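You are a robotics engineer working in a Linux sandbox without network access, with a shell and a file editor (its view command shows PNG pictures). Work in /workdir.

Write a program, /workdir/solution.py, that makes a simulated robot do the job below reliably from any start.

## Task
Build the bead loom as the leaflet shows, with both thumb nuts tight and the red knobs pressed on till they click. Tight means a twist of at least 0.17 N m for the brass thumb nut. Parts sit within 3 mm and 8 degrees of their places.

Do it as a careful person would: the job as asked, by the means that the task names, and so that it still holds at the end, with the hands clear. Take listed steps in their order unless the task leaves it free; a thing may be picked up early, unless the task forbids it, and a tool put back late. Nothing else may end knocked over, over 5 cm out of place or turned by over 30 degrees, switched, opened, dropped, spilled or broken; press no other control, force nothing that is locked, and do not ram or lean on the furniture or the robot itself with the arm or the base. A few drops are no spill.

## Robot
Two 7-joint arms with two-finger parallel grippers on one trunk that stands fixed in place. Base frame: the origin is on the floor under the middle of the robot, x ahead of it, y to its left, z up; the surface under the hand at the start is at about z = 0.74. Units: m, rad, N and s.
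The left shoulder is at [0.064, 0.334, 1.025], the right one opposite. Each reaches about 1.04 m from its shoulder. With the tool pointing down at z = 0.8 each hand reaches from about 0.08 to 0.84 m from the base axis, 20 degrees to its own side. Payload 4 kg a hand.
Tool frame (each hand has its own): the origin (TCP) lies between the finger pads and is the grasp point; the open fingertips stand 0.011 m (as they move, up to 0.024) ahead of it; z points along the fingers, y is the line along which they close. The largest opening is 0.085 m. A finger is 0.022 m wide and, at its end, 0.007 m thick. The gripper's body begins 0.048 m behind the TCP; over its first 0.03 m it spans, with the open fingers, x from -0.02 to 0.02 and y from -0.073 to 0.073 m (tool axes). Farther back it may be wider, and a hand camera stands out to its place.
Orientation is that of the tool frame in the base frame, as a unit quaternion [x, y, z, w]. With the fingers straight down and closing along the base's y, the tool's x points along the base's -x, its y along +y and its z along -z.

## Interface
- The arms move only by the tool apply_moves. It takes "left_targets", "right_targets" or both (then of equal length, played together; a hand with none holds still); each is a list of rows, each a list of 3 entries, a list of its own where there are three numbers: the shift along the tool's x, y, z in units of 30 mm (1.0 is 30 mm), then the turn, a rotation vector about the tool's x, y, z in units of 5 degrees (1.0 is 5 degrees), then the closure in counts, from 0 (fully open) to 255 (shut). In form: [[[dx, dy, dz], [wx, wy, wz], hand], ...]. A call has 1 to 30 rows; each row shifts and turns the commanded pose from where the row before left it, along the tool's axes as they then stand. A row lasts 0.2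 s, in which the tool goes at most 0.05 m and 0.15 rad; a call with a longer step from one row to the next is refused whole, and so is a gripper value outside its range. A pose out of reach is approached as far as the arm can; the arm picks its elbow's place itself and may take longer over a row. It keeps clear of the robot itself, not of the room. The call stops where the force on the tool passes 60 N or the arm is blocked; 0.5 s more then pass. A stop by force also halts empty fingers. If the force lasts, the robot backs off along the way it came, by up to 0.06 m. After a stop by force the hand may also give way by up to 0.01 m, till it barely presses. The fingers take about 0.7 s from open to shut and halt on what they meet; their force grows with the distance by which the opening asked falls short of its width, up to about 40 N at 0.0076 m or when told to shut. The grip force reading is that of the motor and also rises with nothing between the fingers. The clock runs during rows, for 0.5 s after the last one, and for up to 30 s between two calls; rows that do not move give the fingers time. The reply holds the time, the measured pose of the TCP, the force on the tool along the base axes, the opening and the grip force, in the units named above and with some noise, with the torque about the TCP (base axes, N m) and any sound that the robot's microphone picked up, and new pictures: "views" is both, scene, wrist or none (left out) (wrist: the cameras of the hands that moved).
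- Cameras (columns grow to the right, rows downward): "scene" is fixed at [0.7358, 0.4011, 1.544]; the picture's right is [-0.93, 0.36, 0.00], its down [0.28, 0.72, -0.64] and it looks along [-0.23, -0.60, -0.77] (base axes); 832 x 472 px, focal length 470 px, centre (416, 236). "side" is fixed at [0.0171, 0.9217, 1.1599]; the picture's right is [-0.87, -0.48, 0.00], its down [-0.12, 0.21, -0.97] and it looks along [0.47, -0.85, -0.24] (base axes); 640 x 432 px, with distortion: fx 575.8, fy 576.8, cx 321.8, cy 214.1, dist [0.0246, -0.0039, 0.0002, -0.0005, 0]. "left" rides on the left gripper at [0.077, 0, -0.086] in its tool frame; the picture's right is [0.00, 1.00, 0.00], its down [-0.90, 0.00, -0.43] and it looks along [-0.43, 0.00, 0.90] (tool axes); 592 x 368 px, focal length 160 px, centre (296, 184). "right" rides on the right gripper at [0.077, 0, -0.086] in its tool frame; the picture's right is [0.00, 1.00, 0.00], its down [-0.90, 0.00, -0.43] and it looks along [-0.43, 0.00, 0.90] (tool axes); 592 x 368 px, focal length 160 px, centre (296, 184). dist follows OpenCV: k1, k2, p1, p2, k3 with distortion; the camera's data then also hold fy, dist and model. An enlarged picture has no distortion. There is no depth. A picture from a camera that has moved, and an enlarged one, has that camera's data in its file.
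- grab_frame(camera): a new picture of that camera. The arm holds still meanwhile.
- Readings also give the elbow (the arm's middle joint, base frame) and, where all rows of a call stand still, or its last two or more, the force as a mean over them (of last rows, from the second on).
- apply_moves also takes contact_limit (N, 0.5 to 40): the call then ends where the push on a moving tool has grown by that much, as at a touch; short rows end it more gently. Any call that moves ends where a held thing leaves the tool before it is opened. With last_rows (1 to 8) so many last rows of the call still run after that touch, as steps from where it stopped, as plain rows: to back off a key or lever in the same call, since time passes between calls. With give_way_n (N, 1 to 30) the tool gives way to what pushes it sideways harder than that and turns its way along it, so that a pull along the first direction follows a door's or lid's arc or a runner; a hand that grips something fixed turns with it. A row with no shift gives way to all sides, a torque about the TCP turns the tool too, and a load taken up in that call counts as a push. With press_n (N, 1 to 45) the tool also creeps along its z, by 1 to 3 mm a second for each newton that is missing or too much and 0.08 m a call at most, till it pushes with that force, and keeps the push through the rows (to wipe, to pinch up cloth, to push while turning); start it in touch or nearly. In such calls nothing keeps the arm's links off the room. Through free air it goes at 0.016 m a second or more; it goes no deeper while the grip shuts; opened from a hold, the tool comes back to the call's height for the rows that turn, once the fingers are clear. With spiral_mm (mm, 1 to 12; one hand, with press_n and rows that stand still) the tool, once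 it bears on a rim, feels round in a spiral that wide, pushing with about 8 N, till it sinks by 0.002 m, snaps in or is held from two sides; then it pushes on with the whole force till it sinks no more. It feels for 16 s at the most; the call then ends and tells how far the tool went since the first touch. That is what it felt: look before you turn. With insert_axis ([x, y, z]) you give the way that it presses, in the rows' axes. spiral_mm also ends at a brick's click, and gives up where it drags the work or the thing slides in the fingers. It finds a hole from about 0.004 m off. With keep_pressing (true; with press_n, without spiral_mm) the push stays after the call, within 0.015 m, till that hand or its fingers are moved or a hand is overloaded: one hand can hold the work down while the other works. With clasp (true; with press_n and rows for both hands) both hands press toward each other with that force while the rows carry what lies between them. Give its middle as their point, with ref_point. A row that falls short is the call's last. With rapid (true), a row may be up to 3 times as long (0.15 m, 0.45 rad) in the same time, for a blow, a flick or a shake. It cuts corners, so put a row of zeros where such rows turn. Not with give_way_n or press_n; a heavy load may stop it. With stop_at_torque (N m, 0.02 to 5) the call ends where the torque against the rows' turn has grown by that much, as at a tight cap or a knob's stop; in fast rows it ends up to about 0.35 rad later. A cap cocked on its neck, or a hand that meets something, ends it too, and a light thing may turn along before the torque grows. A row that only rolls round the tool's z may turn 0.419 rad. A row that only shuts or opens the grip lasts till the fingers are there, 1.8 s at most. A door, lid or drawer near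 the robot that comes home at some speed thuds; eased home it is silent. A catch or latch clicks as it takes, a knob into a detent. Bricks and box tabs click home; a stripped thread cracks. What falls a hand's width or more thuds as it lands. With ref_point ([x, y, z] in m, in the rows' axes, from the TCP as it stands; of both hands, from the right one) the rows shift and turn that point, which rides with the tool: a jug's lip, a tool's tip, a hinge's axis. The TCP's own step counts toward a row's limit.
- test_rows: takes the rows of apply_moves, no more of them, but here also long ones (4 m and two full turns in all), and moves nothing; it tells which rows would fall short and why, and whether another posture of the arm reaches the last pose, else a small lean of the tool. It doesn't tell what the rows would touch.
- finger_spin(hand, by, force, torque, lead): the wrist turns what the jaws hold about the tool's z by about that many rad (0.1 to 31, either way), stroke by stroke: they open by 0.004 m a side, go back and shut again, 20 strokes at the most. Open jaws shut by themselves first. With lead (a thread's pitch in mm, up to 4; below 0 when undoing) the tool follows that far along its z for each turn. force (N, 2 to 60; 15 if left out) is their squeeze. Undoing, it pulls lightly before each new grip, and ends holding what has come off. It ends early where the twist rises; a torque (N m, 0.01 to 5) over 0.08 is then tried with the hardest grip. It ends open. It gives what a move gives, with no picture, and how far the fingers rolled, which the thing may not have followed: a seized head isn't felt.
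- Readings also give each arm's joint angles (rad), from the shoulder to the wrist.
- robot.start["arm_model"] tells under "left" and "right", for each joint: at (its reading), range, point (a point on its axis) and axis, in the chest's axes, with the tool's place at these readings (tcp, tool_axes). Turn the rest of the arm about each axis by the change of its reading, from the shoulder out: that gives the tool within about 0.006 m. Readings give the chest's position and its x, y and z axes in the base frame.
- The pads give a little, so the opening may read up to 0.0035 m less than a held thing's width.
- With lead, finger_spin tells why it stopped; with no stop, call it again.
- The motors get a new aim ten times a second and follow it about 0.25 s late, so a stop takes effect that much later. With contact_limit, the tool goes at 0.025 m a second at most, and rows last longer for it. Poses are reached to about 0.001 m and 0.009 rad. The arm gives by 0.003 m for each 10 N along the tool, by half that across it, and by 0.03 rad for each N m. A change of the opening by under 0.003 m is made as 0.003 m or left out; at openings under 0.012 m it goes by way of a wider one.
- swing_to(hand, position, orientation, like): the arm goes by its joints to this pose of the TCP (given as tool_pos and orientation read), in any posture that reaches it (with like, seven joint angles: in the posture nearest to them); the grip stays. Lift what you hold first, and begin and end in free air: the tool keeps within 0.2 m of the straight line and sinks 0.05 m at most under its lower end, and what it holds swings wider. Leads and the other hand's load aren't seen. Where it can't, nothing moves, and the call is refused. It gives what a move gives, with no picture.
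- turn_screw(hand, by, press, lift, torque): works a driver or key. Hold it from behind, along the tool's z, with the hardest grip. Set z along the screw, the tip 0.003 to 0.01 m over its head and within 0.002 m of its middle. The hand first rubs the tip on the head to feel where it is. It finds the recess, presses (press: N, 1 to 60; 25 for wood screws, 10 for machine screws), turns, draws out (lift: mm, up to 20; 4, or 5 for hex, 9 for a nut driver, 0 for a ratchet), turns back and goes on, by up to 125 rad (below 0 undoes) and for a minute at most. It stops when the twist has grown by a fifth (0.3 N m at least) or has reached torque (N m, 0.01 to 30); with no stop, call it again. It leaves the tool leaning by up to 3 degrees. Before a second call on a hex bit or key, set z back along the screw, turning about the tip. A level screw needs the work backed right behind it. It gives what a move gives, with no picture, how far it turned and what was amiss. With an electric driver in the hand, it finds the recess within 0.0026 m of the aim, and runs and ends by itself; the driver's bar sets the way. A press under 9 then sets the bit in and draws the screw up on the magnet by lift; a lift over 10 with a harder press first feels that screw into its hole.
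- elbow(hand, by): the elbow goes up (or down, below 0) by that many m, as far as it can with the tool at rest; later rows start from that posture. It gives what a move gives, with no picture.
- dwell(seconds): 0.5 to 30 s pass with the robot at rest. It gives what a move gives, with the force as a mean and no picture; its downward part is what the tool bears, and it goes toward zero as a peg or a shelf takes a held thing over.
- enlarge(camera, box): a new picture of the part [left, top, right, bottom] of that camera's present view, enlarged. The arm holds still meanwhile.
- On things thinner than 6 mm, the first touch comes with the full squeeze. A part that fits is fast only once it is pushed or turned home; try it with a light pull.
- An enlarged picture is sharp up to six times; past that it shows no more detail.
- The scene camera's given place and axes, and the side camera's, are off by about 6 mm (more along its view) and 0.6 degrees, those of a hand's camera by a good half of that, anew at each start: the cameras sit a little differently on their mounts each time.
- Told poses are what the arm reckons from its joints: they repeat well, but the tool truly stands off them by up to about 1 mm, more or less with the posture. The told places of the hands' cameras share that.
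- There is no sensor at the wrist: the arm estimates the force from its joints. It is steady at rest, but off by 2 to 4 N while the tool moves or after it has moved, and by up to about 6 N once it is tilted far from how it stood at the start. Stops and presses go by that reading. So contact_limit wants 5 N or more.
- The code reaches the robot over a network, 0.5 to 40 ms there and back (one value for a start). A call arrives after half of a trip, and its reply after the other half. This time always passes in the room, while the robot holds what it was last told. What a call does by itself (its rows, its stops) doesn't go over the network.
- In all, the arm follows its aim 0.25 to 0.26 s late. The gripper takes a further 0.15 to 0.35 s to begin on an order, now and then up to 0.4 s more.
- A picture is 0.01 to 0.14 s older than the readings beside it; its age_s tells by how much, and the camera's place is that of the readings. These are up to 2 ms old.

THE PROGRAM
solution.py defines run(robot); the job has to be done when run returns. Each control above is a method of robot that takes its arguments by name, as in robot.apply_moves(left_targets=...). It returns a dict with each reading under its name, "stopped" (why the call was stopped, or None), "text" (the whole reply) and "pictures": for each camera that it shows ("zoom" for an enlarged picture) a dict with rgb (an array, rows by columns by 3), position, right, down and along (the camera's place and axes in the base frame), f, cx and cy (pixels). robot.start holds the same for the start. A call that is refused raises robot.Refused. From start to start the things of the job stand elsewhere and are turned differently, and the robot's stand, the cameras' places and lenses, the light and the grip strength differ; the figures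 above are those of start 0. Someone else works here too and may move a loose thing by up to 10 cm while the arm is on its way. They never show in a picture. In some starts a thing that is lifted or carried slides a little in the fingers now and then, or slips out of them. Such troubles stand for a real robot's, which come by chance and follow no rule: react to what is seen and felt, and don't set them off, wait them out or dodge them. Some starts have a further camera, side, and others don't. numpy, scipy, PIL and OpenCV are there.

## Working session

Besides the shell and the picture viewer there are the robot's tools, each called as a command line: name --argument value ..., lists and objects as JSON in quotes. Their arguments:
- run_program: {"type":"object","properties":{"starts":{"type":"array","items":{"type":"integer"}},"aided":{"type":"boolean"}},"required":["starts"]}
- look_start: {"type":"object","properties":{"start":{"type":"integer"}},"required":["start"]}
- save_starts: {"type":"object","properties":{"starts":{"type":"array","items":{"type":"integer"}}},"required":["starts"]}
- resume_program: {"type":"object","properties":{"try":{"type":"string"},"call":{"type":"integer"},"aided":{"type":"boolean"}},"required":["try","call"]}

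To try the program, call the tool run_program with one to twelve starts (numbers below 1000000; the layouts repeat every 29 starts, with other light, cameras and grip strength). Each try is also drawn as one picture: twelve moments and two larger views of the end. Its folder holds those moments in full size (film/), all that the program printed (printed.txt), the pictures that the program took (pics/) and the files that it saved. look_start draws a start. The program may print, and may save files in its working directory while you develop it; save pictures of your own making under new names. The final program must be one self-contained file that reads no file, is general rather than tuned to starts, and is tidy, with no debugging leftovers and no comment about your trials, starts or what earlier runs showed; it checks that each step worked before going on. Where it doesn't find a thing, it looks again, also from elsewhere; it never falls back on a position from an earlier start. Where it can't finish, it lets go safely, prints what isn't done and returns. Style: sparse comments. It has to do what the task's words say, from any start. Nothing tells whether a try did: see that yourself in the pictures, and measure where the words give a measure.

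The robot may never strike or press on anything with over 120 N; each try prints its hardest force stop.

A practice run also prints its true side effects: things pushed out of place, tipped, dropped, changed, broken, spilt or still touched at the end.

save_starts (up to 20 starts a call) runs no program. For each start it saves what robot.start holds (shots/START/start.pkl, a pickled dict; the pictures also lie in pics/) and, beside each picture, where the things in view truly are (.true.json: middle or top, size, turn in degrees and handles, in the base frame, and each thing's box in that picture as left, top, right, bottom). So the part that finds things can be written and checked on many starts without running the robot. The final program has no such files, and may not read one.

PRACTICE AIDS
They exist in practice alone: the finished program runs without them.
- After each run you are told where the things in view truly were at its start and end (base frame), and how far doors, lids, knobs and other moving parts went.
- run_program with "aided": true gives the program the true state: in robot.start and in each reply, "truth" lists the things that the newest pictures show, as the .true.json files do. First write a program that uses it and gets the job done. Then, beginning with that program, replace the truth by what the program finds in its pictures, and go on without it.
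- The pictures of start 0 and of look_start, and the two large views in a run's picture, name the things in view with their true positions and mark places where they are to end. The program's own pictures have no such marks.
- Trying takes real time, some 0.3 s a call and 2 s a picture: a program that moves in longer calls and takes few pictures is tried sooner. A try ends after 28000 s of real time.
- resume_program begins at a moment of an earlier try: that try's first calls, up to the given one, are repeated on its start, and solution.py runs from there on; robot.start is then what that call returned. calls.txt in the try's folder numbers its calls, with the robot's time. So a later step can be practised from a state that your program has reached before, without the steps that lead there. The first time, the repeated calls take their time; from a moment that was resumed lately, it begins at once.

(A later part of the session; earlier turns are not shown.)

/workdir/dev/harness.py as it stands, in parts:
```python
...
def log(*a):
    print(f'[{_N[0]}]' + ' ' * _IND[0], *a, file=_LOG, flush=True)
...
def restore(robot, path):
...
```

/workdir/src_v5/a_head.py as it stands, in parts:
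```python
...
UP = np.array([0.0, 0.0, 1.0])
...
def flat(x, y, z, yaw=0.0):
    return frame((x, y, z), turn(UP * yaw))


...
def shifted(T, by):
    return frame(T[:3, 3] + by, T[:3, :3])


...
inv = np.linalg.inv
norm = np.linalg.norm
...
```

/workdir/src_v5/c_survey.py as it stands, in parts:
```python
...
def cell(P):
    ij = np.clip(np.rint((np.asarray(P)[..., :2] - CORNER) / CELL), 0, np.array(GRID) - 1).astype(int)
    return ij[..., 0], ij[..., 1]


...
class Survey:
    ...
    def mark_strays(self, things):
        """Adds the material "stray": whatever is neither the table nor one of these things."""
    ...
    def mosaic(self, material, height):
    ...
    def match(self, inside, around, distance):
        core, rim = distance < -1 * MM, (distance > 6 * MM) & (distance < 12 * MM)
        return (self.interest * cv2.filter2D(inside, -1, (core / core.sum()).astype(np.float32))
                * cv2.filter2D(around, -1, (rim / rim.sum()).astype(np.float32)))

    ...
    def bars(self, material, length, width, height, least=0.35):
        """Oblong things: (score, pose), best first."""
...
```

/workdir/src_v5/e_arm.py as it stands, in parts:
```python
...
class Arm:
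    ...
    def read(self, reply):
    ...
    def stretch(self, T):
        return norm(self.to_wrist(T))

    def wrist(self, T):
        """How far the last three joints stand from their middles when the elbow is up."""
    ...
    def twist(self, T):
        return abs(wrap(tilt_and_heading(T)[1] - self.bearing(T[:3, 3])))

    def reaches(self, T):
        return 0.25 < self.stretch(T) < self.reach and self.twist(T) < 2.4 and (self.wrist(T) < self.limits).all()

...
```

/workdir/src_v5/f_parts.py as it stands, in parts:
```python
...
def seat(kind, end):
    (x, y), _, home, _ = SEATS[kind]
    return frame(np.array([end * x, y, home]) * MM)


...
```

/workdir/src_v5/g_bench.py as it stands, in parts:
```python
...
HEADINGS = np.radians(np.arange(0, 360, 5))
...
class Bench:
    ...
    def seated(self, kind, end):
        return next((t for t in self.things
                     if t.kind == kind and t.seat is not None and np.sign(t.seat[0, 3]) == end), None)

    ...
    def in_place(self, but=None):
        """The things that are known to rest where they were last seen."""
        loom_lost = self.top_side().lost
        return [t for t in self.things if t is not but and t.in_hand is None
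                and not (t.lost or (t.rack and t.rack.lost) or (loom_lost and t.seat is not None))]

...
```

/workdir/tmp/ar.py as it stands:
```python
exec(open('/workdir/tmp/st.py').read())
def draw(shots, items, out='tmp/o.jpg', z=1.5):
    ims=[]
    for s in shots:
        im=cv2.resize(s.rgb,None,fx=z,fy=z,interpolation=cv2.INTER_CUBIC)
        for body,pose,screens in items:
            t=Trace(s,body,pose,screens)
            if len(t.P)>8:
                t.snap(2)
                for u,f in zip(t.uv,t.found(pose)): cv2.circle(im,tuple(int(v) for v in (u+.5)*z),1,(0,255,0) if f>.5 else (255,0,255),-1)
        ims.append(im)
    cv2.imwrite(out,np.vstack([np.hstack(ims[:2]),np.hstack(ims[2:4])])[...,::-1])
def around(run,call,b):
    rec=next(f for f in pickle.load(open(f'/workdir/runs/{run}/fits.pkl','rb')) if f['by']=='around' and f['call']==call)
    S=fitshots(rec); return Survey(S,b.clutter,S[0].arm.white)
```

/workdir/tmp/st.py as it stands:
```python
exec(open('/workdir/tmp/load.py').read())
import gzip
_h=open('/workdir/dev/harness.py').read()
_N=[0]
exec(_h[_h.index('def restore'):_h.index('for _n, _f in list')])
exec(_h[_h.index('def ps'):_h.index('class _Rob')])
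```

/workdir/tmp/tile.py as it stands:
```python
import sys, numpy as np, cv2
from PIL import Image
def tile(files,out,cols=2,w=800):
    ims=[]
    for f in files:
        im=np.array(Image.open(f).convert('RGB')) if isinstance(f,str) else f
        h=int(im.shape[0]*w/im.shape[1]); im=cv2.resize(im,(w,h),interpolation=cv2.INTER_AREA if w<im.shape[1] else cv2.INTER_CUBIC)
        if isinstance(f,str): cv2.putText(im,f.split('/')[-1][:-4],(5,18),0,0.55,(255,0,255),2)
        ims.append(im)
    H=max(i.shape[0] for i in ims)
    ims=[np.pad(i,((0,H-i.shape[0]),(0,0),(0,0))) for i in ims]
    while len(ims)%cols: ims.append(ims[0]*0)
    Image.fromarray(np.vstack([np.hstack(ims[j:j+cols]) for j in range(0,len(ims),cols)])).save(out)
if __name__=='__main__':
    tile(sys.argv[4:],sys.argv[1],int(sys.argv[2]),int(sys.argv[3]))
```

```bash
cd /workdir && cat tmp/load.py | head -30; cat > tmp/q.py <<'E'
exec(open('/workdir/tmp/st.py').read())
b=restore(None,'/workdir/runs/039_start6/state_0185_fetch.pkl')
arm=b.right; thing=arm.load; place=seat('spacer',1)
print(thing.in_hand, arm.reach, arm.limits)
for yaw in HEADINGS[::4]:
    T = b.loom.pose @ place @ flat(0, 0, 0, yaw) @ inv(thing.in_hand)
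    print(round(np.degrees(yaw)), T[:3,3].round(3), T[:3,2].round(2), round(arm.stretch(T),3), round(arm.twist(T),2), arm.wrist(T).round(2), arm.reaches(T), arm.reaches(shifted(T,UP*.12)))
E
python3 tmp/q.py
```

```text
import glob,pickle,sys,time
sys.path.append('/workdir/tmp')
from tile import tile
for f in sorted(glob.glob('/workdir/src/[a-y]_*.py')): exec(compile(open(f).read(),f,'exec'))
np.set_printoptions(suppress=True,linewidth=200,precision=3)
class FA:
    def __init__(s): s.mount=np.eye(4);s.calibrated=False;s.width=0.0852;s.white=np.ones(3)
def loadsv(f):
    V,T,C=pickle.load(open(f,'rb'));a=FA();S=[];Z=[]
    for p,R,q,c in V: a.pose=frame(p,R);S.append(Shot(c,a))
    for p,R,q,c,zs in C: a.pose=frame(p,R);Z.append([Shot(z,a) for z in zs])
    return a,S,T,Z
import json
def runshots(run, kind='right', first=1, count=14):
    st=pickle.load(open('/workdir/shots/0/start.pkl','rb')); p=st['pictures']['right']
    a=FA(); a.pose=frame(st['right_tool_pos'],Rotation.from_quat(st['right_orientation']).as_matrix()); a.white=np.full(3,190.)
    cam=inv(a.pose)@Shot(p,a).told; S=[]
    for f in sorted(glob.glob(f'/workdir/runs/{run}/pics/*_{kind}.json'),key=lambda f:int(f.split('/')[-1].split('_')[0]))[first:first+count]:
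        c=json.load(open(f)); c['rgb']=cv2.imread(f[:-4]+'png')[...,::-1]
        a.pose=Shot(c,a).told@inv(cam); S.append(Shot(c,a))
    return a,S
def fitshots(rec):
    S=[]
    for d in rec['shots']:
        a=FA(); a.mount,a.white,a.width,a.pose,a.calibrated=d['mount'],d['white'],d['width'],d['tool'],True
        T=d['told']; S.append(Shot(dict(rgb=cv2.imdecode(d['jpg'],1),f=d['f'],cx=d['centre'][0]+.5,cy=d['centre'][1]+.5,position=T[:3,3],right=T[:3,0],down=T[:3,1],along=T[:3,2]),a))
    return S
[[ 0.604 -0.244  0.759 -0.051]
 [-0.375 -0.927 -0.     0.   ]
 [ 0.704 -0.284 -0.651  0.055]
 [ 0.     0.     0.     1.   ]] 0.7191931419612324 [2.2  1.95 2.4 ]
0 [ 0.555 -0.327  0.827] [-0.29 -0.7  -0.65] 0.626 1.97 [0.59 1.6  2.52] False True
20 [ 0.552 -0.327  0.827] [-0.04 -0.76 -0.65] 0.557 1.63 [0.76 1.32 2.49] False True
40 [ 0.549 -0.327  0.827] [ 0.22 -0.73 -0.65] 0.477 1.28 [1.02 1.06 2.54] False True
60 [ 0.546 -0.329  0.827] [ 0.46 -0.6  -0.65] 0.393 0.92 [1.44 0.86 2.72] False True
80 [ 0.544 -0.331  0.827] [ 0.64 -0.41 -0.65] 0.313 0.57 [2.07 0.8  3.01] False True
100 [ 0.543 -0.334  0.827] [ 0.74 -0.17 -0.65] 0.259 0.22 [2.75 0.91 3.11] False False
120 [ 0.543 -0.337  0.827] [ 0.75  0.09 -0.65] 0.253 0.14 [2.89 0.94 3.12] False False
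140 [ 0.544 -0.34   0.827] [ 0.68  0.35 -0.65] 0.299 0.49 [2.21 0.82 3.07] False False
160 [ 0.546 -0.342  0.827] [ 0.52  0.56 -0.65] 0.375 0.85 [1.56 0.83 2.77] False True
180 [ 0.548 -0.344  0.827] [ 0.29  0.7  -0.65] 0.459 1.2 [1.09 1.01 2.56] False True
200 [ 0.551 -0.344  0.827] [ 0.04  0.76 -0.65] 0.541 1.55 [0.81 1.26 2.49] False True
220 [ 0.554 -0.344  0.827] [-0.22  0.73 -0.65] 0.612 1.9 [0.62 1.54 2.51] False True
240 [ 0.557 -0.343  0.827] [-0.46  0.6  -0.65] 0.67 2.25 [0.47 1.81 2.59] False False
260 [ 0.559 -0.34   0.827] [-0.64  0.41 -0.65] 0.71 2.59 [0.32 2.07 2.73] False False
280 [ 0.56  -0.338  0.827] [-0.74  0.17 -0.65] 0.732 2.93 [0.15 2.32 2.95] False False
300 [ 0.561 -0.334  0.827] [-0.75 -0.09 -0.65] 0.734 3.01 [0.1  2.36 3.01] False False
320 [ 0.56  -0.332  0.827] [-0.68 -0.35 -0.65] 0.716 2.66 [0.29 2.13 2.77] False False
340 [ 0.558 -0.329  0.827] [-0.52 -0.56 -0.65] 0.68 2.32 [0.44 1.87 2.61] False False
```

```bash
cd /workdir && cut -c1-260 runs/039_start0/log.txt | grep -E "bolted \[|ferry|pick |set_down|!!!|truth|fetch|stopped|> apply|step |find " | grep -v "fit " | awk -F'[][]' '$2>225' | sed -n 1,30p; ls runs/039_start0 | grep -E "state|around" | tr '\n' ' '
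```

```text
[232] step roller 1
[232]   fetch roller
[232]    pick right roller[492. -33. 812.] (2.23,0.6109,0,0,0.014,0.025)
[263] step plain 0
[267]   fetch plain
[267]    pick right plain[ 690. -150.  746.] (7.13,1.627,0,0,0.007,0.005)
[286]      > apply_moves {} ['DROPPED; the commanded pose is now the measured one'] t 459.1 [0.4521, -0.1829, 0.9141] F [2.0, 1.9, 1.4] T [-0.33, 0.3, 0.07] w 0.0
[286]    !!! Slipped the plain side slipped out of the fingers
[287] find plain[ 452. -183.  898.] 0
[295]   truth comb[346, -209, 747]t90 comb[519, -247, 759]t90 loom[418, -262, 746]t180 loom[445, -176, 801]t0 ratchet[615, -209, 744]t0 roller[342, -140, 804]t0 roller[509, -332, 750]t0 roller[544, -222, 804]t0 spacer[405, -173, 792]t0 spacer[476, -201, 792]t0
[303]    truth comb[346, -209, 747]t90 comb[519, -247, 759]t90 loom[418, -262, 746]t180 loom[445, -176, 801]t0 roller[342, -140, 804]t0 roller[509, -332, 750]t0 roller[544, -222, 804]t0 spacer[405, -173, 792]t0 spacer[476, -201, 792]t0
[303] step plain 0
[307]    find comb[ 383. -136.  792.]
[315]      truth comb[346, -209, 747]t90 loom[418, -262, 746]t180 loom[445, -176, 801]t0 roller[342, -140, 804]t0 spacer[405, -173, 792]t0 spacer[476, -201, 792]t0
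[325]       truth comb[346, -209, 747]t90 loom[418, -262, 746]t180 loom[445, -176, 801]t0 roller[342, -140, 804]t0 spacer[405, -173, 792]t0
[325]    !!! Trouble a comb has left its hole
[326] step comb -1
[326]   fetch comb
[326]    ferry comb[ 345. -209.  746.][-0.97  0.24  0.  ] ()
[326]    !!! Lost the comb cannot be picked up
[327] find comb[ 345. -209.  746.][-0.97  0.24  0.  ] 0
[335]   truth comb[346, -209, 747]t90 loom[418, -262, 746]t180 loom[445, -176, 801]t0 roller[342, -140, 804]t0 spacer[405, -173, 792]t0 spacer[476, -201, 792]t0
[343]    truth comb[346, -209, 747]t90 loom[418, -262, 746]t180 loom[445, -176, 801]t0 roller[342, -140, 804]t0 spacer[405, -173, 792]t0
[343] step comb -1
[343]   fetch comb
[343]    ferry comb[ 345. -209.  746.][-0.97  0.24 -0.  ] ()
[343]    !!! Lost the comb cannot be picked up
[344] find comb[ 345. -209.  746.][-0.97  0.24 -0.  ] 0.03
[352]   truth comb[346, -209, 747]t90 comb[519, -247, 759]t90 loom[418, -262, 746]t180 loom[445, -176, 801]t0 roller[342, -140, 804]t0 spacer[405, -173, 792]t0 spacer[476, -201, 792]t0
[363]    truth comb[346, -209, 747]t90 loom[418, -262, 746]t180 loom[445, -176, 801]t0 roller[342, -140, 804]t0 spacer[405, -173, 792]t0
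dbg_036_around_c76.jpg dbg_092_around_c84.jpg dbg_150_around_c295.jpg dbg_181_around_c303.jpg dbg_186_around_c315.jpg dbg_235_around_c325.jpg dbg_252_around_c335.jpg dbg_309_around_c343.jpg dbg_326_around_c352.jpg dbg_383_around_c363.jpg dbg_400_around_c376.jpg dbg_453_around_c388.jpg dbg_470_around_c401.jpg dbg_515_around_c413.jpg dbg_524_around_c426.jpg dbg_569_around_c438.jpg dbg_586_around_c451.jpg dbg_647_around_c463.jpg dbg_656_around_c476.jpg dbg_701_around_c488.jpg dbg_718_around_c501.jpg dbg_779_around_c513.jpg state_0055_prepare.pkl state_0065_fetch.pkl state_0067_take_in.pkl state_0068_find.pkl state_0094_fetch.pkl state_0114_put_on.pkl state_0114_step.pkl state_0124_fetch.pkl state_0146_put_on.pkl state_0146_step.pkl state_0157_fetch.pkl state_0175_put_on.pkl state_0175_step.pkl state_0185_fetch.pkl state_0205_put_on.pkl state_0205_step.pkl state_0216_fetch.pkl state_0232_put_on.pkl state_0232_step.pkl state_0242_fetch.pkl state_0263_put_on.pkl state_0263_step.pkl state_0278_fetch.pkl state_0286_take_in.pkl state_0287_find.pkl state_0307_find.pkl state_0325_take_in.pkl state_0326_take_in.pkl state_0327_find.pkl state_0343_take_in.pkl state_0344_find.pkl state_0363_take_in.pkl state_0364_find.pkl state_0388_take_in.pkl state_0389_find.pkl state_0413_take_in.pkl state_0414_find.pkl state_0438_take_in.pkl state_0439_find.pkl state_0463_take_in.pkl state_0464_find.pkl state_0488_take_in.pkl state_0489_find.pkl state_0513_take_in.pkl 
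```

```bash
cd /workdir && cut -c1-260 runs/039_start1/log.txt | grep -E "bolted \[|ferry|pick |set_down|!!!|truth|fetch|stopped|> apply|step |find " | grep -v "fit " | awk -F'[][]' '$2>200 && $2<340' | sed -n 1,30p; ls runs/039_start1 | grep -E "find|around" | tr '\n' ' '
```

```text
[212]    truth comb[598, -389, 801]t26 parts[619, -388, 758]t0 roller[561, -386, 812]t0
[212] step comb -1
[212]   fetch comb
[212]    pick right comb[566.  34. 800.] (2.229,0.6109,0,0,0.014,0.025)
[239] step comb 1
[239]   fetch comb
[239]    pick right comb[ 598. -388.  802.][-0.43 -0.04  0.9 ] (6.951,6.196,0,0,0.014,0.005)
[251]      > apply_moves {} ['DROPPED; the commanded pose is now the measured one'] t 436.2 [0.5986, -0.2602, 0.9835] F [0.9, -2.3, -3.7] T [0.39, 0.16, -0.14] w 0.0
[251]    !!! Slipped the comb slipped out of the fingers
[252] find comb[ 594. -257.  946.] 0
[260]   truth comb[594, -99, 792]t0 comb[665, -239, 759]t90 loom[573, -172, 801]t0 loom[668, -179, 746]t0 parts[618, -394, 758]t0 roller[455, -225, 750]t0 roller[561, -389, 812]t0 spacer[556, -209, 792]t0 spacer[565, -132, 792]t0
[268]    truth comb[665, -239, 759]t90 loom[668, -179, 746]t0
[276]    truth comb[665, -239, 759]t90 loom[668, -179, 746]t0
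[284]    truth comb[665, -239, 759]t90 loom[668, -179, 746]t0
[321]    truth comb[665, -239, 759]t90 loom[573, -172, 801]t0 loom[668, -179, 746]t0 spacer[556, -209, 792]t0 spacer[565, -132, 792]t0
[329]    truth parts[618, -394, 758]t0 roller[561, -389, 812]t0
[337]    truth comb[665, -239, 759]t90 loom[573, -172, 801]t0 loom[668, -179, 746]t0 spacer[556, -209, 792]t0
[337]  !!! Trouble the comb was not found
[338] find comb[ 594. -257.  946.] 0.03
dbg_052_around_c151.jpg dbg_119_around_c159.jpg dbg_124_around_c167.jpg dbg_141_around_c175.jpg dbg_238_around_c212.jpg dbg_253_around_c260.jpg dbg_302_around_c268.jpg dbg_319_around_c276.jpg dbg_336_around_c284.jpg dbg_441_around_c321.jpg dbg_466_around_c329.jpg dbg_471_around_c337.jpg dbg_478_around_c346.jpg dbg_527_around_c354.jpg dbg_544_around_c362.jpg dbg_561_around_c370.jpg dbg_666_around_c407.jpg dbg_691_around_c415.jpg dbg_698_around_c423.jpg dbg_723_around_c432.jpg dbg_772_around_c440.jpg dbg_789_around_c448.jpg dbg_806_around_c456.jpg dbg_911_around_c493.jpg dbg_936_around_c501.jpg dbg_961_around_c509.jpg state_0143_find.pkl state_0252_find.pkl state_0338_find.pkl state_0424_find.pkl 
```

View /workdir/runs/039_start1/dbg_302_around_c268.jpg

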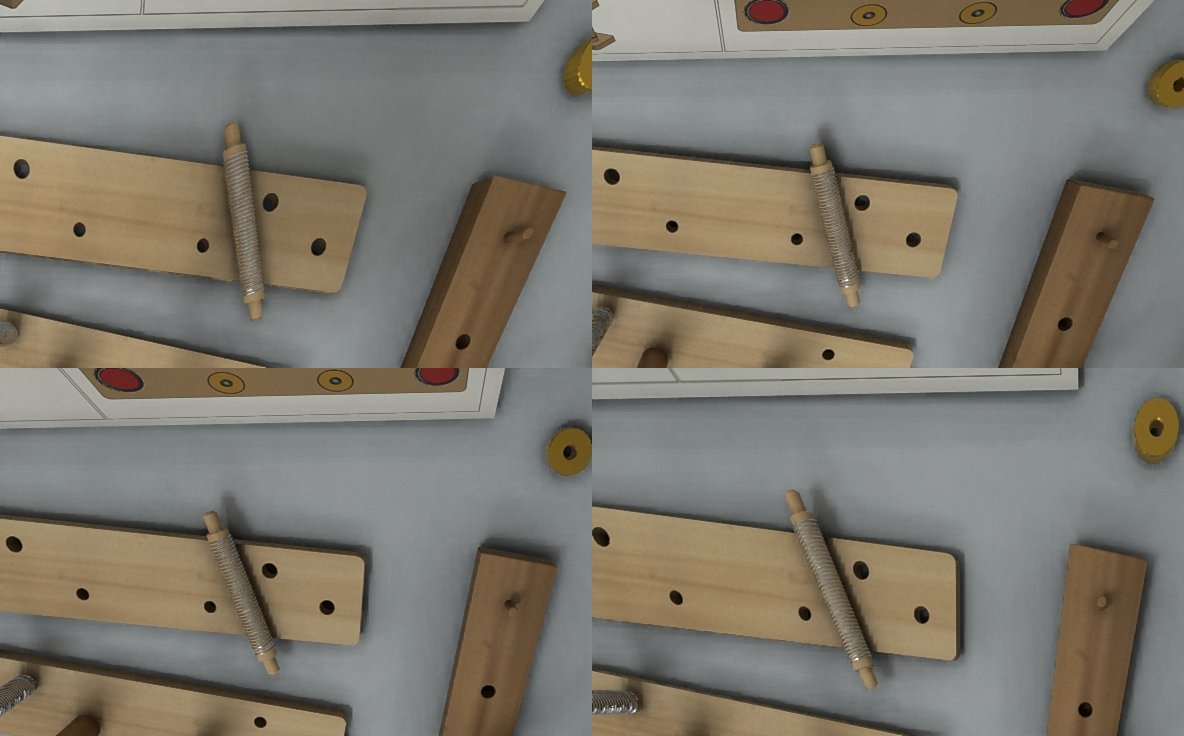

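View /workdir/runs/039_start0/dbg_235_around_c325.jpg

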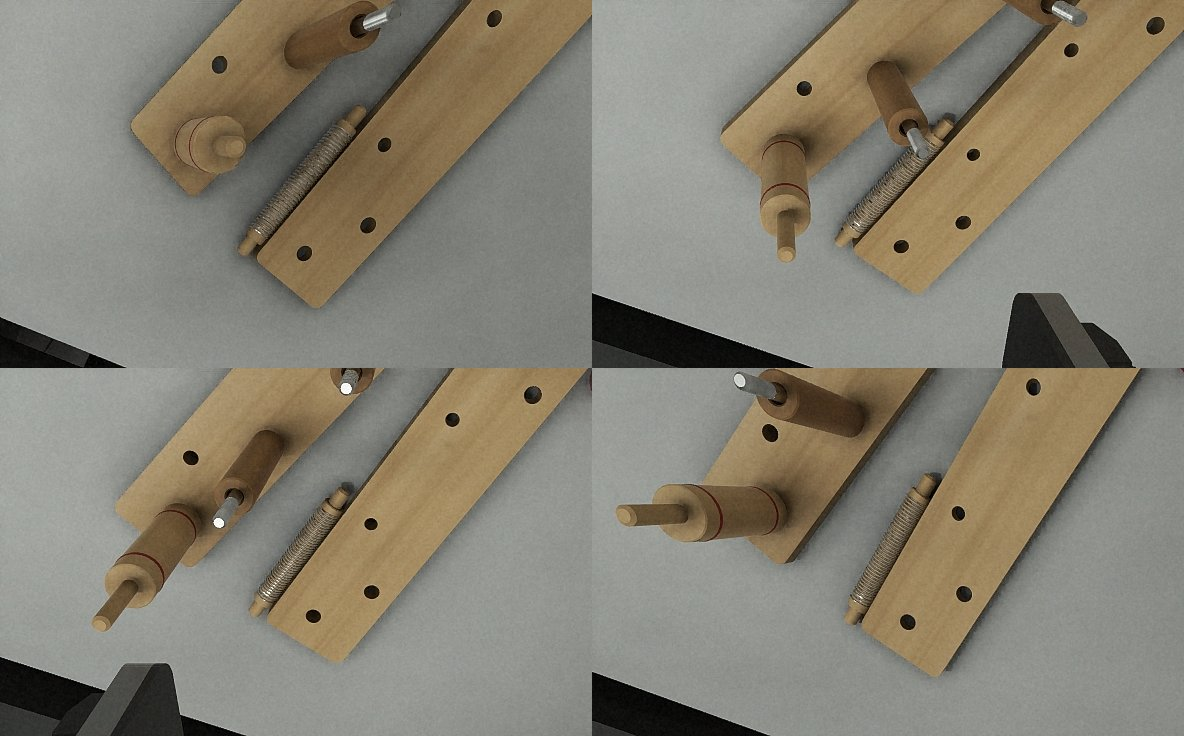

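```bash
cd /workdir && cat src/c_survey.py | sed -n 60,203p; awk -F'[][]' '$2>=260 && $2<=276' runs/039_start1/log.txt | cut -c1-150 | head -50
```

```text
def peaks(score, least, apart):
    score, found = score.copy(), []
    while score.max() > least and len(found) < 8:
        at = np.unravel_index(score.argmax(), score.shape)
        found.append((float(score[at]), at))
        score[norm(GRID_XY - GRID_XY[at], axis=-1) < apart] = -9
    return found


def layer(share, counts):
    return (255 * np.dstack([share * counts, counts])).astype(np.uint8)


class Survey:
    """Pictures of the table, merged on a grid. What lies in the cluttered cells counts less."""

    def __init__(self, shots, clutter, white=None):
        self.shots, self.interest = shots, 1 - np.float32(0.6) * clutter
        self.whites = [table_colour(s) if white is None else white for s in shots]
        self.kept = {}

    def layers(self, material):
        """For each picture: how much each pixel looks like the material, and whether it counts."""
        if material not in self.kept:
            self.kept[material] = [layer(likeness(s.smooth, backdrop(s, white), material), s.clear)
                                   for s, white in zip(self.shots, self.whites)]
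        return self.kept[material]

    def mark_strays(self, things):
        """Adds the material "stray": whatever is neither the table nor one of these things."""
        self.kept["stray"] = []
        for shot, table in zip(self.shots, self.layers("table")):
            usual, clear = table[..., 0] / 255, shot.clear
            tone = np.log((shot.smooth[..., 0] + 4) / (shot.smooth[..., 2] + 4))
            for thing in things:
                cover = shot.cover(thing.corners()) > 0
                if thing.body.slabs and cover.any():
                    usual[cover] = ramp(np.abs(tone[cover] - np.median(tone[cover])), 0.16, 0.06)
                else:
                    clear = clear * ~cover
            self.kept["stray"].append(layer(1 - usual, clear))

    def mosaic(self, material, height):
        total = np.zeros(GRID + (2,))
        for shot, shares in zip(self.shots, self.layers(material)):
            seen = cv2.warpPerspective(shares, shot.level_map(TABLE + height) @ GRID_MAP, GRID[::-1],
                                       flags=cv2.INTER_LINEAR | cv2.WARP_INVERSE_MAP)
            drop = shot.eye[2] - TABLE - height
            away = GRID_XY - shot.eye[:2]
            ahead = away @ shot.pose[:2, 2] - drop * shot.pose[2, 2] > 0.02
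            total += seen * (ahead / (1 + (away ** 2).sum(-1) / drop ** 2) ** 3)[..., None]
        return (total[..., 0] / (total[..., 1] + 0.5)).astype(np.float32)

    def match(self, inside, around, distance):
        core, rim = distance < -1 * MM, (distance > 6 * MM) & (distance < 12 * MM)
        return (self.interest * cv2.filter2D(inside, -1, (core / core.sum()).astype(np.float32))
                * cv2.filter2D(around, -1, (rim / rim.sum()).astype(np.float32)))

    def rounds(self, material, radius, height, floor=0.0, bare=1.0):
        """Round things: (score, pose), best first. bare is the weight given to bare table about them."""
        patch = CELL * (np.stack(np.indices((31, 31)), -1) - 15)
        inside = self.mosaic(material, floor + 0.7 * height)
        around = (1 - bare + bare * self.mosaic("table", 0.5 * height)) * (1 - inside)
        score = self.match(inside, around, norm(patch, axis=-1) - radius)
        return [(s, flat(*GRID_XY[at], TABLE + floor)) for s, at in peaks(score, 0.15, 0.02)]

    def bars(self, material, length, width, height, least=0.35):
        """Oblong things: (score, pose), best first."""
        inside = self.mosaic(material, height)
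        half = int((length / 2 + 0.02) / CELL)
        patch = CELL * (np.stack(np.indices((2 * half + 1,) * 2), -1) - half)
        best, yaws = np.zeros(GRID), np.zeros(GRID)
        for yaw in np.arange(0, np.pi, 0.009 / length):
            score = self.match(inside, 1 - inside, box_distance(patch, np.zeros(2), yaw, length, width))
            yaws[score > best], best = yaw, np.maximum(best, score)
        return [(s, flat(*GRID_XY[at], TABLE, yaws[at])) for s, at in peaks(best, least, 0.3 * length)]

    def refine(self, thing, screens=(), askew=False):
        """(merit, pose): the thing's rough pose made exact, and how well the nearest pictures bear it out."""
        def trial(first):
            pose = thing.pose
            for steps in [first] + stages[1:]:
                pose = search(thing.body, pose, shots, steps, screens, pose @ inv(thing.pose) @ about)
            pose, _, traces = fit(thing.body, pose, shots, spread, screens, about, reaches)
            if not traces:
                return 0.0, pose
            colour = np.concatenate([t.fitting(t.shot.colours(t.uv - 2.5 * t.normal)) for t in traces]).mean()
            return firmness(pose, traces) * min(1, sum(t.in_view for t in traces) / 2.4) * min(1, 0.4 + colour), pose

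        shots, about = sorted(self.shots, key=lambda shot: norm(shot.eye - thing.middle))[:4], thing.level_frame()
        if thing.length > 0.05:
            lifts, dips = (np.arange(-8, 13, 4), span(27, 9) / thing.length) if askew else ((0,), (0,))
            stages = [sweep(y=span(10, 1), z=lifts, pitch=dips, yaw=span(14, 2) / thing.length), sweep(span(30, 1))]
        elif thing.height > 0.05 and askew:
            about, stages = thing.pose, [sweep(z=(0, 3, 6), roll=span(300, 20), pitch=span(300, 20))]
        else:
            stages = [sweep(span(8, 1), span(8, 1), (0, 3, 6) if askew else (0,))]
        if askew and thing.body.slabs:
            stages.append(sweep(y=span(4, 1), z=span(6, 2), roll=span(360, 40)))
        spread, reaches = (ASKEW, (5, 3, 2)) if askew else ((5, 5, 0.5, 0.3, 0.3, 30), (3, 2))
        strips = np.array_split(stages[0], 4 if thing.lying and thing.length > 0.05 else 1)
        return max(map(trial, strips), key=lambda t: t[0])

    def heights(self):
        """Height of whatever stands on the table, by matching each picture with its neighbours."""
        top = min(s.eye[2] for s in self.shots)
        levels = top - 1 / np.linspace(1 / (top - TABLE + 0.02), 1 / (top - TABLE - 0.22), 80)
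        grey = [np.log(s.smooth.mean(2) + 30) for s in self.shots]
        detail = [g - cv2.GaussianBlur(g, (0, 0), 3) for g in grey]
        clear = [cv2.erode(s.clear, np.ones((13, 13), np.uint8)) for s in self.shots]
        detail = [d * c for d, c in zip(detail, clear)]
        clouds = []
        for i, shot in enumerate(self.shots):
            power = cv2.blur(detail[i] ** 2, (9, 9))
            on_table = shot.on_level(np.stack(np.indices(power.shape)[::-1], -1), TABLE)[..., 0] > 0.3
            at = np.nonzero((power > 0.012 ** 2) & (np.abs(detail[i]) > 0.015) & on_table)
            agree = []
            for z in levels:
                both = []
                for j in range(max(0, i - 2), min(len(self.shots), i + 3)):
                    if j != i:
                        other = cv2.warpPerspective(
                            detail[j], self.shots[j].level_map(z) @ inv(shot.level_map(z)), tuple(shot.size),
                            flags=cv2.INTER_LINEAR | cv2.WARP_INVERSE_MAP)
                        both.append(2 * cv2.blur(other * detail[i], (9, 9))[at]
                                    / (power[at] + cv2.blur(other ** 2, (9, 9))[at]))
                agree.append(np.sort(both, 0)[-2:].mean(0))
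            agree = np.array(agree)
            best = agree.argmax(0)
            rival = np.where(np.abs(np.arange(len(levels))[:, None] - best) > 5, agree, -1).max(0)
            sure = (agree.max(0) > 0.72) & (agree.max(0) > rival + 0.1)
            clouds.append(shot.on_level(np.stack(at[::-1], -1)[sure], levels[best[sure]]))
        heights = np.zeros(GRID, np.float32)
        trees = [cKDTree(cloud) for cloud in clouds]
        for cloud in clouds:
            cloud = cloud[cloud[:, 2] > TABLE + 0.008]
            support = sum(np.minimum(t.query_ball_point(cloud, 0.008, return_length=True), 3) for t in trees)
            cloud = cloud[support >= 8]
            np.maximum.at(heights, cell(cloud), cloud[:, 2] - TABLE)
        return heights


[260]   truth comb[594, -99, 792]t0 comb[665, -239, 759]t90 loom[573, -172, 801]t0 loom[668, -179, 746]t0 parts[618, -394, 758]t0 roller[455, -225, 75
[260]  identify  comb[ 594. -257.  946.]
[260]   leads  comb[ 594. -257.  946.]
[260]     fit comb #254 share 0.19 n 664 [ 709.5 -175.4  747.9] yaw 23.4 ax [-87. 996.] d [-0.19  2.99 -0.32] [55. -0. -0.]
[260]     fit comb #255 share 0.47 n 494 [ 692.8 -172.8  748.2] yaw 89.6 ax [  11. 1000.] d [-0.53 -0.53 -0.35] [-24.  -0.   0.]
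[260]     fit comb #256 share 0.48 n 490 [ 692.8 -173.1  748.2] yaw 92.0 ax [  11. 1000.] d [-0.55 -0.   -0.57] [-5. -0.  0.]
[260]     fit comb #257 share 0.26 n 501 [ 696.9 -174.5  747.5] yaw 89.9 ax [-73. 997.] d [0.23 1.3  0.77] [30. -0. -0.]
[260]     fit comb #258 share 0.22 n 710 [ 710.7 -172.9  732.3] yaw 134.9 ax [-131.  991.] d [0.38 0.52 1.52] [12. 69. 21.]
[260]     fit comb #259 share 0.40 n 510 [ 694.  -147.7  739.3] yaw 114.6 ax [ -5. 994.] d [-4.29  1.21 -1.05] [ -1. -20.  49.]
[260]     fit comb #260 share 0.37 n 546 [ 692.4 -145.8  757.1] yaw -91.4 ax [ 18. 992.] d [ 3.67 -0.17  0.59] [  3. -54.   3.]
[260]     fit comb #261 share 0.32 n 622 [ 691.5 -170.5  768.3] yaw -121.3 ax [ 23. 980.] d [11.65  1.83  5.4 ] [ 63. -72. 124.]
[260]     -> (0.08835,comb[ 693. -123.  748.][0.01 1.   0.  ])
[260]     fit comb #262 share 0.27 n 732 [ 689.  -319.3  747.6] yaw 83.6 ax [143. 990.] d [ 0.04  1.2  -0.45] [ 9. -0.  0.]
[260]     fit comb #263 share 0.34 n 669 [ 690.1 -310.4  748.1] yaw 82.3 ax [ 99. 995.] d [-0.38  0.1   0.87] [ 5. -0. -0.]
[260]     fit comb #264 share 0.55 n 567 [ 692.  -319.3  747. ] yaw -90.4 ax [   7. 1000.] d [0.64 1.8  0.22] [31.  0.  0.]
[260]     fit comb #265 share 0.35 n 429 [ 694.5 -318.8  748. ] yaw 155.3 ax [-127.  992.] d [-0.34  0.77 -0.73] [16. -0.  0.]
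[260]     fit comb #266 share 0.29 n 715 [ 690.  -313.8  736.2] yaw 97.8 ax [134. 969.] d [-1.35  0.86  0.54] [  1. -30.  45.]
[260]     fit comb #267 share 0.38 n 649 [ 691.  -313.5  735.9] yaw 87.8 ax [ 67. 966.] d [-1.44 -0.18  0.43] [-7. 16. -1.]
[260]     fit comb #268 share 0.50 n 640 [ 692.6 -310.   739.3] yaw 88.8 ax [ -6. 977.] d [ 0.05 -0.83  0.81] [-22.  52.  -3.]
[260]     fit comb #269 share 0.31 n 594 [ 692.2 -309.2  782.8] yaw -78.0 ax [-55. 918.] d [-10.56  -0.85  -0.4 ] [ 21. 137. -61.]
[260]     -> (0.2563,comb[ 692. -269.  747.][ 0.01  1.   -0.  ])
[260]     fit comb #270 share 0.12 n 730 [ 712.1 -198.8  747.5] yaw -103.7 ax [-141.  990.] d [ 0.18  0.2  -0.1 ] [1. 0. 0.]
[260]     fit comb #271 share 0.47 n 496 [ 692.7 -181.   747.9] yaw 89.6 ax [  11. 1000.] d [-0.24  1.33 -0.53] [-5. -0.  0.]
[260]     fit comb #272 share 0.48 n 512 [ 692.7 -194.8  747.6] yaw 89.3 ax [   8. 1000.] d [ 0.06  0.09 -0.26] [-8. -0.  0.]
[260]     fit comb #273 share 0.28 n 423 [ 688.  -148.5  747.5] yaw -84.6 ax [ 78. 997.] d [ 0.18 -2.84  0.19] [-56.   0.  -0.]
[260]     fit comb #274 share 0.19 n 632 [ 709.6 -167.8  747.9] yaw -92.0 ax [-161.  978.] d [ 8.74 -1.68  0.51] [ -20. -130.    5.]
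[260]     fit comb #275 share 0.52 n 465 [ 692.1 -195.1  754.5] yaw -94.8 ax [ 25. 984.] d [-1.28  0.18 -1.07] [-11.   1.  12.]
[260]     fit comb #276 share 0.41 n 647 [ 693.  -195.2  744.7] yaw 75.0 ax [ -5. 987.] d [ 4.21  0.29 -0.35] [  0. -74. -44.]
[260]     fit comb #277 share 0.34 n 674 [ 693.9 -159.2  742.3] yaw 111.1 ax [-21. 960.] d [ 6.41 -5.33  1.33] [-57. -14. 111.]
[260]     -> (0.08298,comb[ 693. -131.  748.][0.01 1.   0.  ])
[260]     fit comb #278 share 0.43 n 730 [ 702.8 -232.6  747.8] yaw 79.8 ax [  13. 1000.] d [-0.15  1.54  0.34] [18. -0. -0.]
[260]     fit comb #279 share 0.31 n 577 [ 691.4 -220.5  747.7] yaw 87.5 ax [ 41. 999.] d [ 0.01 -0.8   0.45] [-34.  -0.   0.]
[260]     fit comb #280 share 0.50 n 512 [ 692.4 -220.4  747.3] yaw 88.0 ax [  10. 1000.] d [ 0.37 -0.31 -0.39] [-5. -0. -0.]
[260]     fit comb #281 share 0.30 n 476 [ 695.2 -238.   747.7] yaw 94.5 ax [-92. 996.] d [ 0.02 -0.35 -0.41] [12. -0. -0.]
[260]     fit comb #282 share 0.41 n 729 [ 701.4 -232.9  767.1] yaw -84.0 ax [ 17. 997.] d [-1.13  0.54 -0.31] [ 2. -9. -9.]
[260]     fit comb #283 share 0.48 n 477 [ 691.5 -219.   756.4] yaw -101.2 ax [ 32. 972.] d [-1.14  0.25 -0.51] [-23. -31.  41.]
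[260]     fit comb #284 share 0.31 n 707 [ 692.2 -209.8  748.9] yaw 89.5 ax [ -4. 981.] d [ 2.21 -0.01  0.1 ] [ -0. -19.  -2.]
[260]     fit comb #285 share 0.38 n 730 [ 692.4 -234.   757.2] yaw 10.2 ax [  -5. 1000.] d [ 2.45  0.75 -0.05] [  41.  -21. -137.]
[260]     -> (0.2004,comb[ 703. -182.  748.][0.01 1.   0.  ])
[260]     fit comb #286 share 0.24 n 735 [ 698.7 -314.8  747. ] yaw 125.9 ax [   6. 1000.] d [ 0.72 -1.36 -0.34] [-10.  -0.   0.]
[260]     fit comb #287 share 0.49 n 528 [ 692.2 -310.6  747.4] yaw 89.7 ax [   3. 1000.] d [ 0.3  -0.77 -0.12] [-12.  -0.   0.]
[260]     fit comb #288 share 0.48 n 535 [ 692.2 -310.3  747.8] yaw 90.1 ax [   2. 1000.] d [-0.1   1.99  0.21] [26. -0. -0.]
[260]     fit comb #289 share 0.37 n 456 [ 695.1 -309.2  747.3] yaw 85.3 ax [-123.  992.] d [ 0.41 -1.45 -0.18] [-20.  -0.  -0.]
[260]     fit comb #290 share 0.29 n 728 [ 692.  -311.2  725.6] yaw 84.1 ax [ 68. 969.] d [-5.29  2.9   0.93] [ 33.  28. -22.]
[260]     fit comb #291 share 0.54 n 526 [ 691.6 -309.7  751.3] yaw -89.1 ax [ 19. 993.] d [ 2.62 -0.16  0.72] [ 4. 24. -3.]
[260]     fit comb #292 share 0.47 n 669 [ 692.  -309.3  749.6] yaw 97.9 ax [ -6. 994.] d [-0.07 -0.21 -0.09] [ -2. -21.  15.]
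[260]     fit comb #293 share 0.32 n 540 [ 687.7 -259.4  758.5] yaw -86.5 ax [ 72. 965.] d [ 6.23 -1.64  2.23] [ -2. -13. -24.]
[260]     -> (0.1859,comb[ 692. -260.  748.][0. 1. 0.])
[260]     fit comb #294 share 0.00 n 0 [565.9  33.6 749.8] yaw 15.8 ax [-0.  0.] d [0. 0. 0.] [-0. -0. -0.]
[260]     fit comb #295 share 0.00 n 0 [565.9  33.6 749.8] yaw 15.8 ax [-0.  0.] d [0. 0. 0.] [-0. -0. -0.]
```

```bash
cd /workdir && cat tmp/ident3.py; sed -n 1,58p src/c_survey.py; cat src/b_shot.py; cat tmp/ed.py
```

```text
exec(open('tmp/ar.py').read())
if len(sys.argv)>1: exec(sys.argv[1])
def show(tag,b,sv,th,centre):
    t0=time.time()
    L=sorted([b.best_way(sv,th,w) for w in b.guesses(sv,th)],key=lambda f:-f[0])
    print(tag,th.kind,centre,' | '.join('%.2f d%.0f t%.0f'%(m,norm(f.middle-centre)*1000,np.degrees(tilt_of(f.pose))) for m,f in L[:4]),round(time.time()-t0),'s',flush=True)
for call in (245,253):
    b=restore(None,'runs/036_start16/state_0233_step.pkl'); sv=around('036_start16',call,b)
    th=b.seated('comb',-1); th.lost=True; th.seat=None
    show(16,b,sv,th,np.array([.488,-.138,.759]))
for r in [int(f.split("start")[1].split("/")[0]) for f in glob.glob("runs/025*/drops.pkl")]:
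    for D in pickle.load(open(f'runs/025_start{r}/drops.pkl','rb'))[:-1]:
        if D['kind']!='comb': continue
        b=restore(None,f'runs/025_start{r}/state_{D["call"]:04d}_drop.pkl')
        th=Thing(D['kind'],D['at']); th.lost=True; b.things.append(th)
        tr=min([t for t in D['truth'] if th.kind in t['name'] and ('knob' in t['name'])==(th.kind=='knob')],key=lambda t:norm(t['centre'][:2]-th.middle[:2]))
        show(r,b,Survey(fitshots(D),b.clutter,b.right.white),th,np.array(tr['centre']))
def ramp(v, zero, one):
    return np.clip((v - zero) / (one - zero), 0, 1)


def likeness(rgb, white, material):
    """0 to 1: how much a colour looks like the material, given the table's colour."""
    c = np.log((rgb + 4) / (white + 4))
    warm, yellow, light = c[..., 0] - c[..., 1], c[..., 1] - c[..., 2], c[..., 0]
    tint = np.hypot(warm, yellow)
    if material == "table":
        return ramp(tint, 0.13, 0.07) * ramp(light, -0.6, -0.35)
    if material == "black":
        return ramp(tint, 0.22, 0.12) * ramp(light, -0.35, -0.65)
    if material == "steel":
        return ramp(tint, 0.2, 0.1)
    if material == "red":
        return ramp(warm - yellow, 0.15, 0.4)
    brass = ramp(yellow - warm, 0.2, 0.36)
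    if material == "brass":
        return np.maximum(brass, ramp(light + 0.5 * yellow, 0.05, 0.15) * ramp(warm, 0.06, 0.03))
    wood = ramp(yellow, 0.08, 0.18) * ramp(warm - yellow, 0.15, 0.03) * ramp(warm, -0.02, 0.04) * (1 - brass)
    if material == "wood":
        return wood
    dark = ramp(warm - 0.2 * light, 0.22, 0.3)
    return wood * (dark if material == "oak" else 1 - dark)


# ---------------------------------------------------------------- the table from above

CELL = 2.5 * MM
CORNER = np.array([0.15, -0.9])
GRID = (380, 520)
GRID_MAP = np.array([[0, CELL, CORNER[0]], [CELL, 0, CORNER[1]], [0, 0, 1]])
GRID_XY = CORNER + CELL * np.stack(np.indices(GRID), -1)


def cell(P):
    ij = np.clip(np.rint((np.asarray(P)[..., :2] - CORNER) / CELL), 0, np.array(GRID) - 1).astype(int)
    return ij[..., 0], ij[..., 1]


def box_distance(xy, centre, yaw, length, width):
    local = (xy - centre[:2]) @ turn(UP * yaw)[:2, :2]
    out = np.abs(local) - (length / 2, width / 2)
    return norm(np.maximum(out, 0), axis=-1) + np.minimum(out.max(-1), 0)


def table_colour(shot):
    spots = np.concatenate([GRID_XY[70:240:4, 60:420:4], np.full((43, 90, 1), TABLE)], -1)
    uv = shot.project(spots.reshape(-1, 3))
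    uv = uv[shot.shows(uv)]
    return np.median(shot.colours(uv), 0) if len(uv) > 200 else shot.arm.white


def backdrop(shot, white):
    """The table's colour as it varies over the picture."""
    weight = (likeness(shot.smooth, white, "table") * shot.clear)[..., None]
    mean = cv2.blur(np.dstack([shot.smooth * weight, weight]), (int(0.3 * shot.f),) * 2)
# ---------------------------------------------------------------- pictures

class Shot:
    """A hand camera's picture. The arm's mount correction applies to it at all times."""

    def __init__(self, picture, arm):
        self.rgb = np.asarray(picture["rgb"], np.uint8)
        self.f = picture["f"]
        self.centre = np.array([picture["cx"], picture["cy"]]) - 0.5
        axes = np.array([picture[k] for k in ("right", "down", "along")]).T
        self.told = frame(picture["position"], Rotation.from_matrix(axes).as_matrix())
        self.arm, self.tool = arm, arm.pose
        self.size = np.array(self.rgb.shape[1::-1])
        self.smooth = cv2.GaussianBlur(self.rgb.astype(np.float32), (0, 0), 0.8)
        self.clear = self.past_fingers(arm, MM if arm.calibrated else 6 * MM)

    @property
    def pose(self):
        return self.told @ self.arm.mount

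    @property
    def eye(self):
        return self.pose[:3, 3]

    def pixels(self, P):
        return P[..., :2] / np.maximum(P[..., 2:], 0.01) * self.f + self.centre

    def project(self, P):
        return self.pixels(carry(inv(self.pose), P))

    def on_level(self, uv, z):
        uv = (np.asarray(uv, float) - self.centre) / self.f
        ray = np.concatenate([uv, np.ones_like(uv[..., :1])], -1) @ self.pose[:3, :3].T
        return self.eye + ray * ((z - self.eye[2]) / ray[..., 2])[..., None]

    def level_map(self, z):
        """Homography from (x, y) on the level z to pixels."""
        K = np.array([[self.f, 0, self.centre[0]], [0, self.f, self.centre[1]], [0, 0, 1]])
        return K @ inv(self.pose)[:3] @ np.array([[1, 0, 0], [0, 1, 0], [0, 0, z], [0, 0, 1]])

    def cover(self, corners):
        """1 where the picture shows the block with these corners, else 0."""
        hull = cv2.convexHull(self.project(corners).astype(np.int32))
        return cv2.fillConvexPoly(np.zeros(self.rgb.shape[:2], np.uint8), hull, 1)

    def past_fingers(self, arm, margin):
        blocks = [block + margin * np.sign(block - block.mean(0)) for block in hand_blocks(arm.width)[:9]]
        return 1 - np.max([self.cover(carry(arm.pose, block)) for block in blocks], 0)

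    def past_load(self):
        load = self.arm.load
        if load:
            self.clear &= 1 - self.cover(load.corners(self.tool @ load.in_hand))
        return self

    def shows(self, uv, border=3):
        inside = ((uv > border) & (uv < self.size - 1 - border)).all(-1)
        at = np.clip(np.rint(uv), 0, self.size - 1).astype(int)
        return inside & (self.clear[at[..., 1], at[..., 0]] > 0)

    def colours(self, uv):
        at = [uv[..., 1], uv[..., 0]]
        return np.stack([ndimage.map_coordinates(self.smooth[..., k], at, order=1, mode="nearest")
                         for k in range(3)], -1)


def edit(p,*pairs):
    p='/workdir/'+p; s=open(p).read()
    for a,b in pairs:
        assert s.count(a)==1,(p,a,s.count(a)); s=s.replace(a,b)
    open(p,'w').write(s)
def between(p,a,b,new):
    p='/workdir/'+p; s=open(p).read(); i=s.index(a); j=s.index(b,i+1) if b else len(s)
    open(p,'w').write(s[:i]+new+s[j:])
```

```bash
cd /workdir && cat > tmp/ident4.py <<'E'
exec(open('tmp/ar.py').read())
import re
cases=[]
for run in sorted(glob.glob('runs/039_*')+glob.glob('runs/04[0-9]_*')):
    L=open(run+'/log.txt').read().split('\n')
    for i,l in enumerate(L):
        m=re.match(r'\[(\d+)\] +find (comb|spacer|roller)\[ *(\S+) +(\S+) +(\S+?) *\]',l)
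        if m:
            t=next((x for x in L[i:] if ' truth' in x),None)
            if not t: continue
            tr=[np.array(eval(p))/1000 for p,a in re.findall(m[2]+r'(\[.*?\])t(\d+)',t) if 60<int(a)<120]
            if tr and not any(c[0]==run and norm(c[4]-tr[0])<.006 for c in cases): cases.append((run,int(m[1]),int(re.match(r'\[(\d+)',t)[1]),np.array([float(m[k]) for k in (3,4,5)])/1000,tr[0],m[2]))
def load(c):
    run,n,call,mid,tr,kind=c
    if n is None:
        b=restore(None,'runs/036_start16/state_0233_step.pkl'); th=b.seated('comb',-1)
    else:
        b=restore(None,f'{run}/state_{n:04d}_find.pkl'); th=min((t for t in b.things if t.kind==kind),key=lambda t:norm(t.middle-mid))
    th.lost=True; th.seat=th.rack=None
    return b,around(run[5:],call,b),th
cases+=[('runs/036_start16',None,245,None,np.array([.488,-.138,.759]),'comb')]
if __name__=='__main__':
    ims=[]
    for c in cases:
        b,sv,th=load(c); sv.mark_strays(b.in_place(th))
        print(c[0],c[2],th.kind,c[4],[(round(s,2),int(norm(p[:2,3]-c[4][:2])*1000)) for s,p in sv.bars('stray',.08,th.width,.014,.15)[:5]],flush=True)
        i,j=cell(c[4]); ims.append(sv.mosaic('stray',.014)[i-45:i+45,j-45:j+45])
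    while len(ims)%5: ims.append(ims[0]*0)
    cv2.imwrite('tmp/o.jpg',cv2.resize(np.vstack([np.hstack(ims[i:i+5]) for i in range(0,len(ims),5)])*255,None,fx=2.5,fy=2.5))
E
python3 tmp/ident4.py
```

```text
runs/039_start0 315 comb [ 0.346 -0.209  0.747] [(0.78, 9), (0.72, 16), (0.67, 178), (0.56, 42), (0.55, 34)]
runs/039_start1 260 comb [ 0.665 -0.239  0.759] [(0.84, 147), (0.79, 37), (0.78, 122), (0.77, 79), (0.76, 27)]
runs/039_start16 209 roller [0.539 0.074 0.772] [(0.55, 3), (0.52, 24), (0.48, 213), (0.47, 194), (0.46, 138)]
runs/039_start22 109 spacer [0.697 0.102 0.749] [(0.95, 5), (0.64, 293), (0.62, 22), (0.62, 27), (0.61, 277)]
runs/039_start22 139 spacer [0.705 0.108 0.749] [(0.95, 2), (0.74, 245), (0.64, 26), (0.62, 24), (0.59, 267)]
runs/039_start22 170 spacer [ 0.57  -0.079  0.749] [(0.98, 4), (0.67, 20), (0.65, 29), (0.45, 237), (0.38, 45)]
runs/039_start26 263 roller [ 0.685 -0.248  0.764] [(0.57, 10), (0.48, 19), (0.48, 35), (0.44, 31), (0.42, 14)]
runs/039_start26 295 roller [0.511 0.081 0.752] [(0.94, 16), (0.75, 10), (0.66, 41), (0.55, 130), (0.55, 35)]
runs/036_start16 245 comb [ 0.488 -0.138  0.759] [(0.83, 7), (0.77, 101), (0.71, 100), (0.68, 30), (0.57, 107)][ WARN:0@8.238] global loadsave.cpp:1063 imwrite_ Unsupported depth image for selected encoder is fallbacked to CV_8U.
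```

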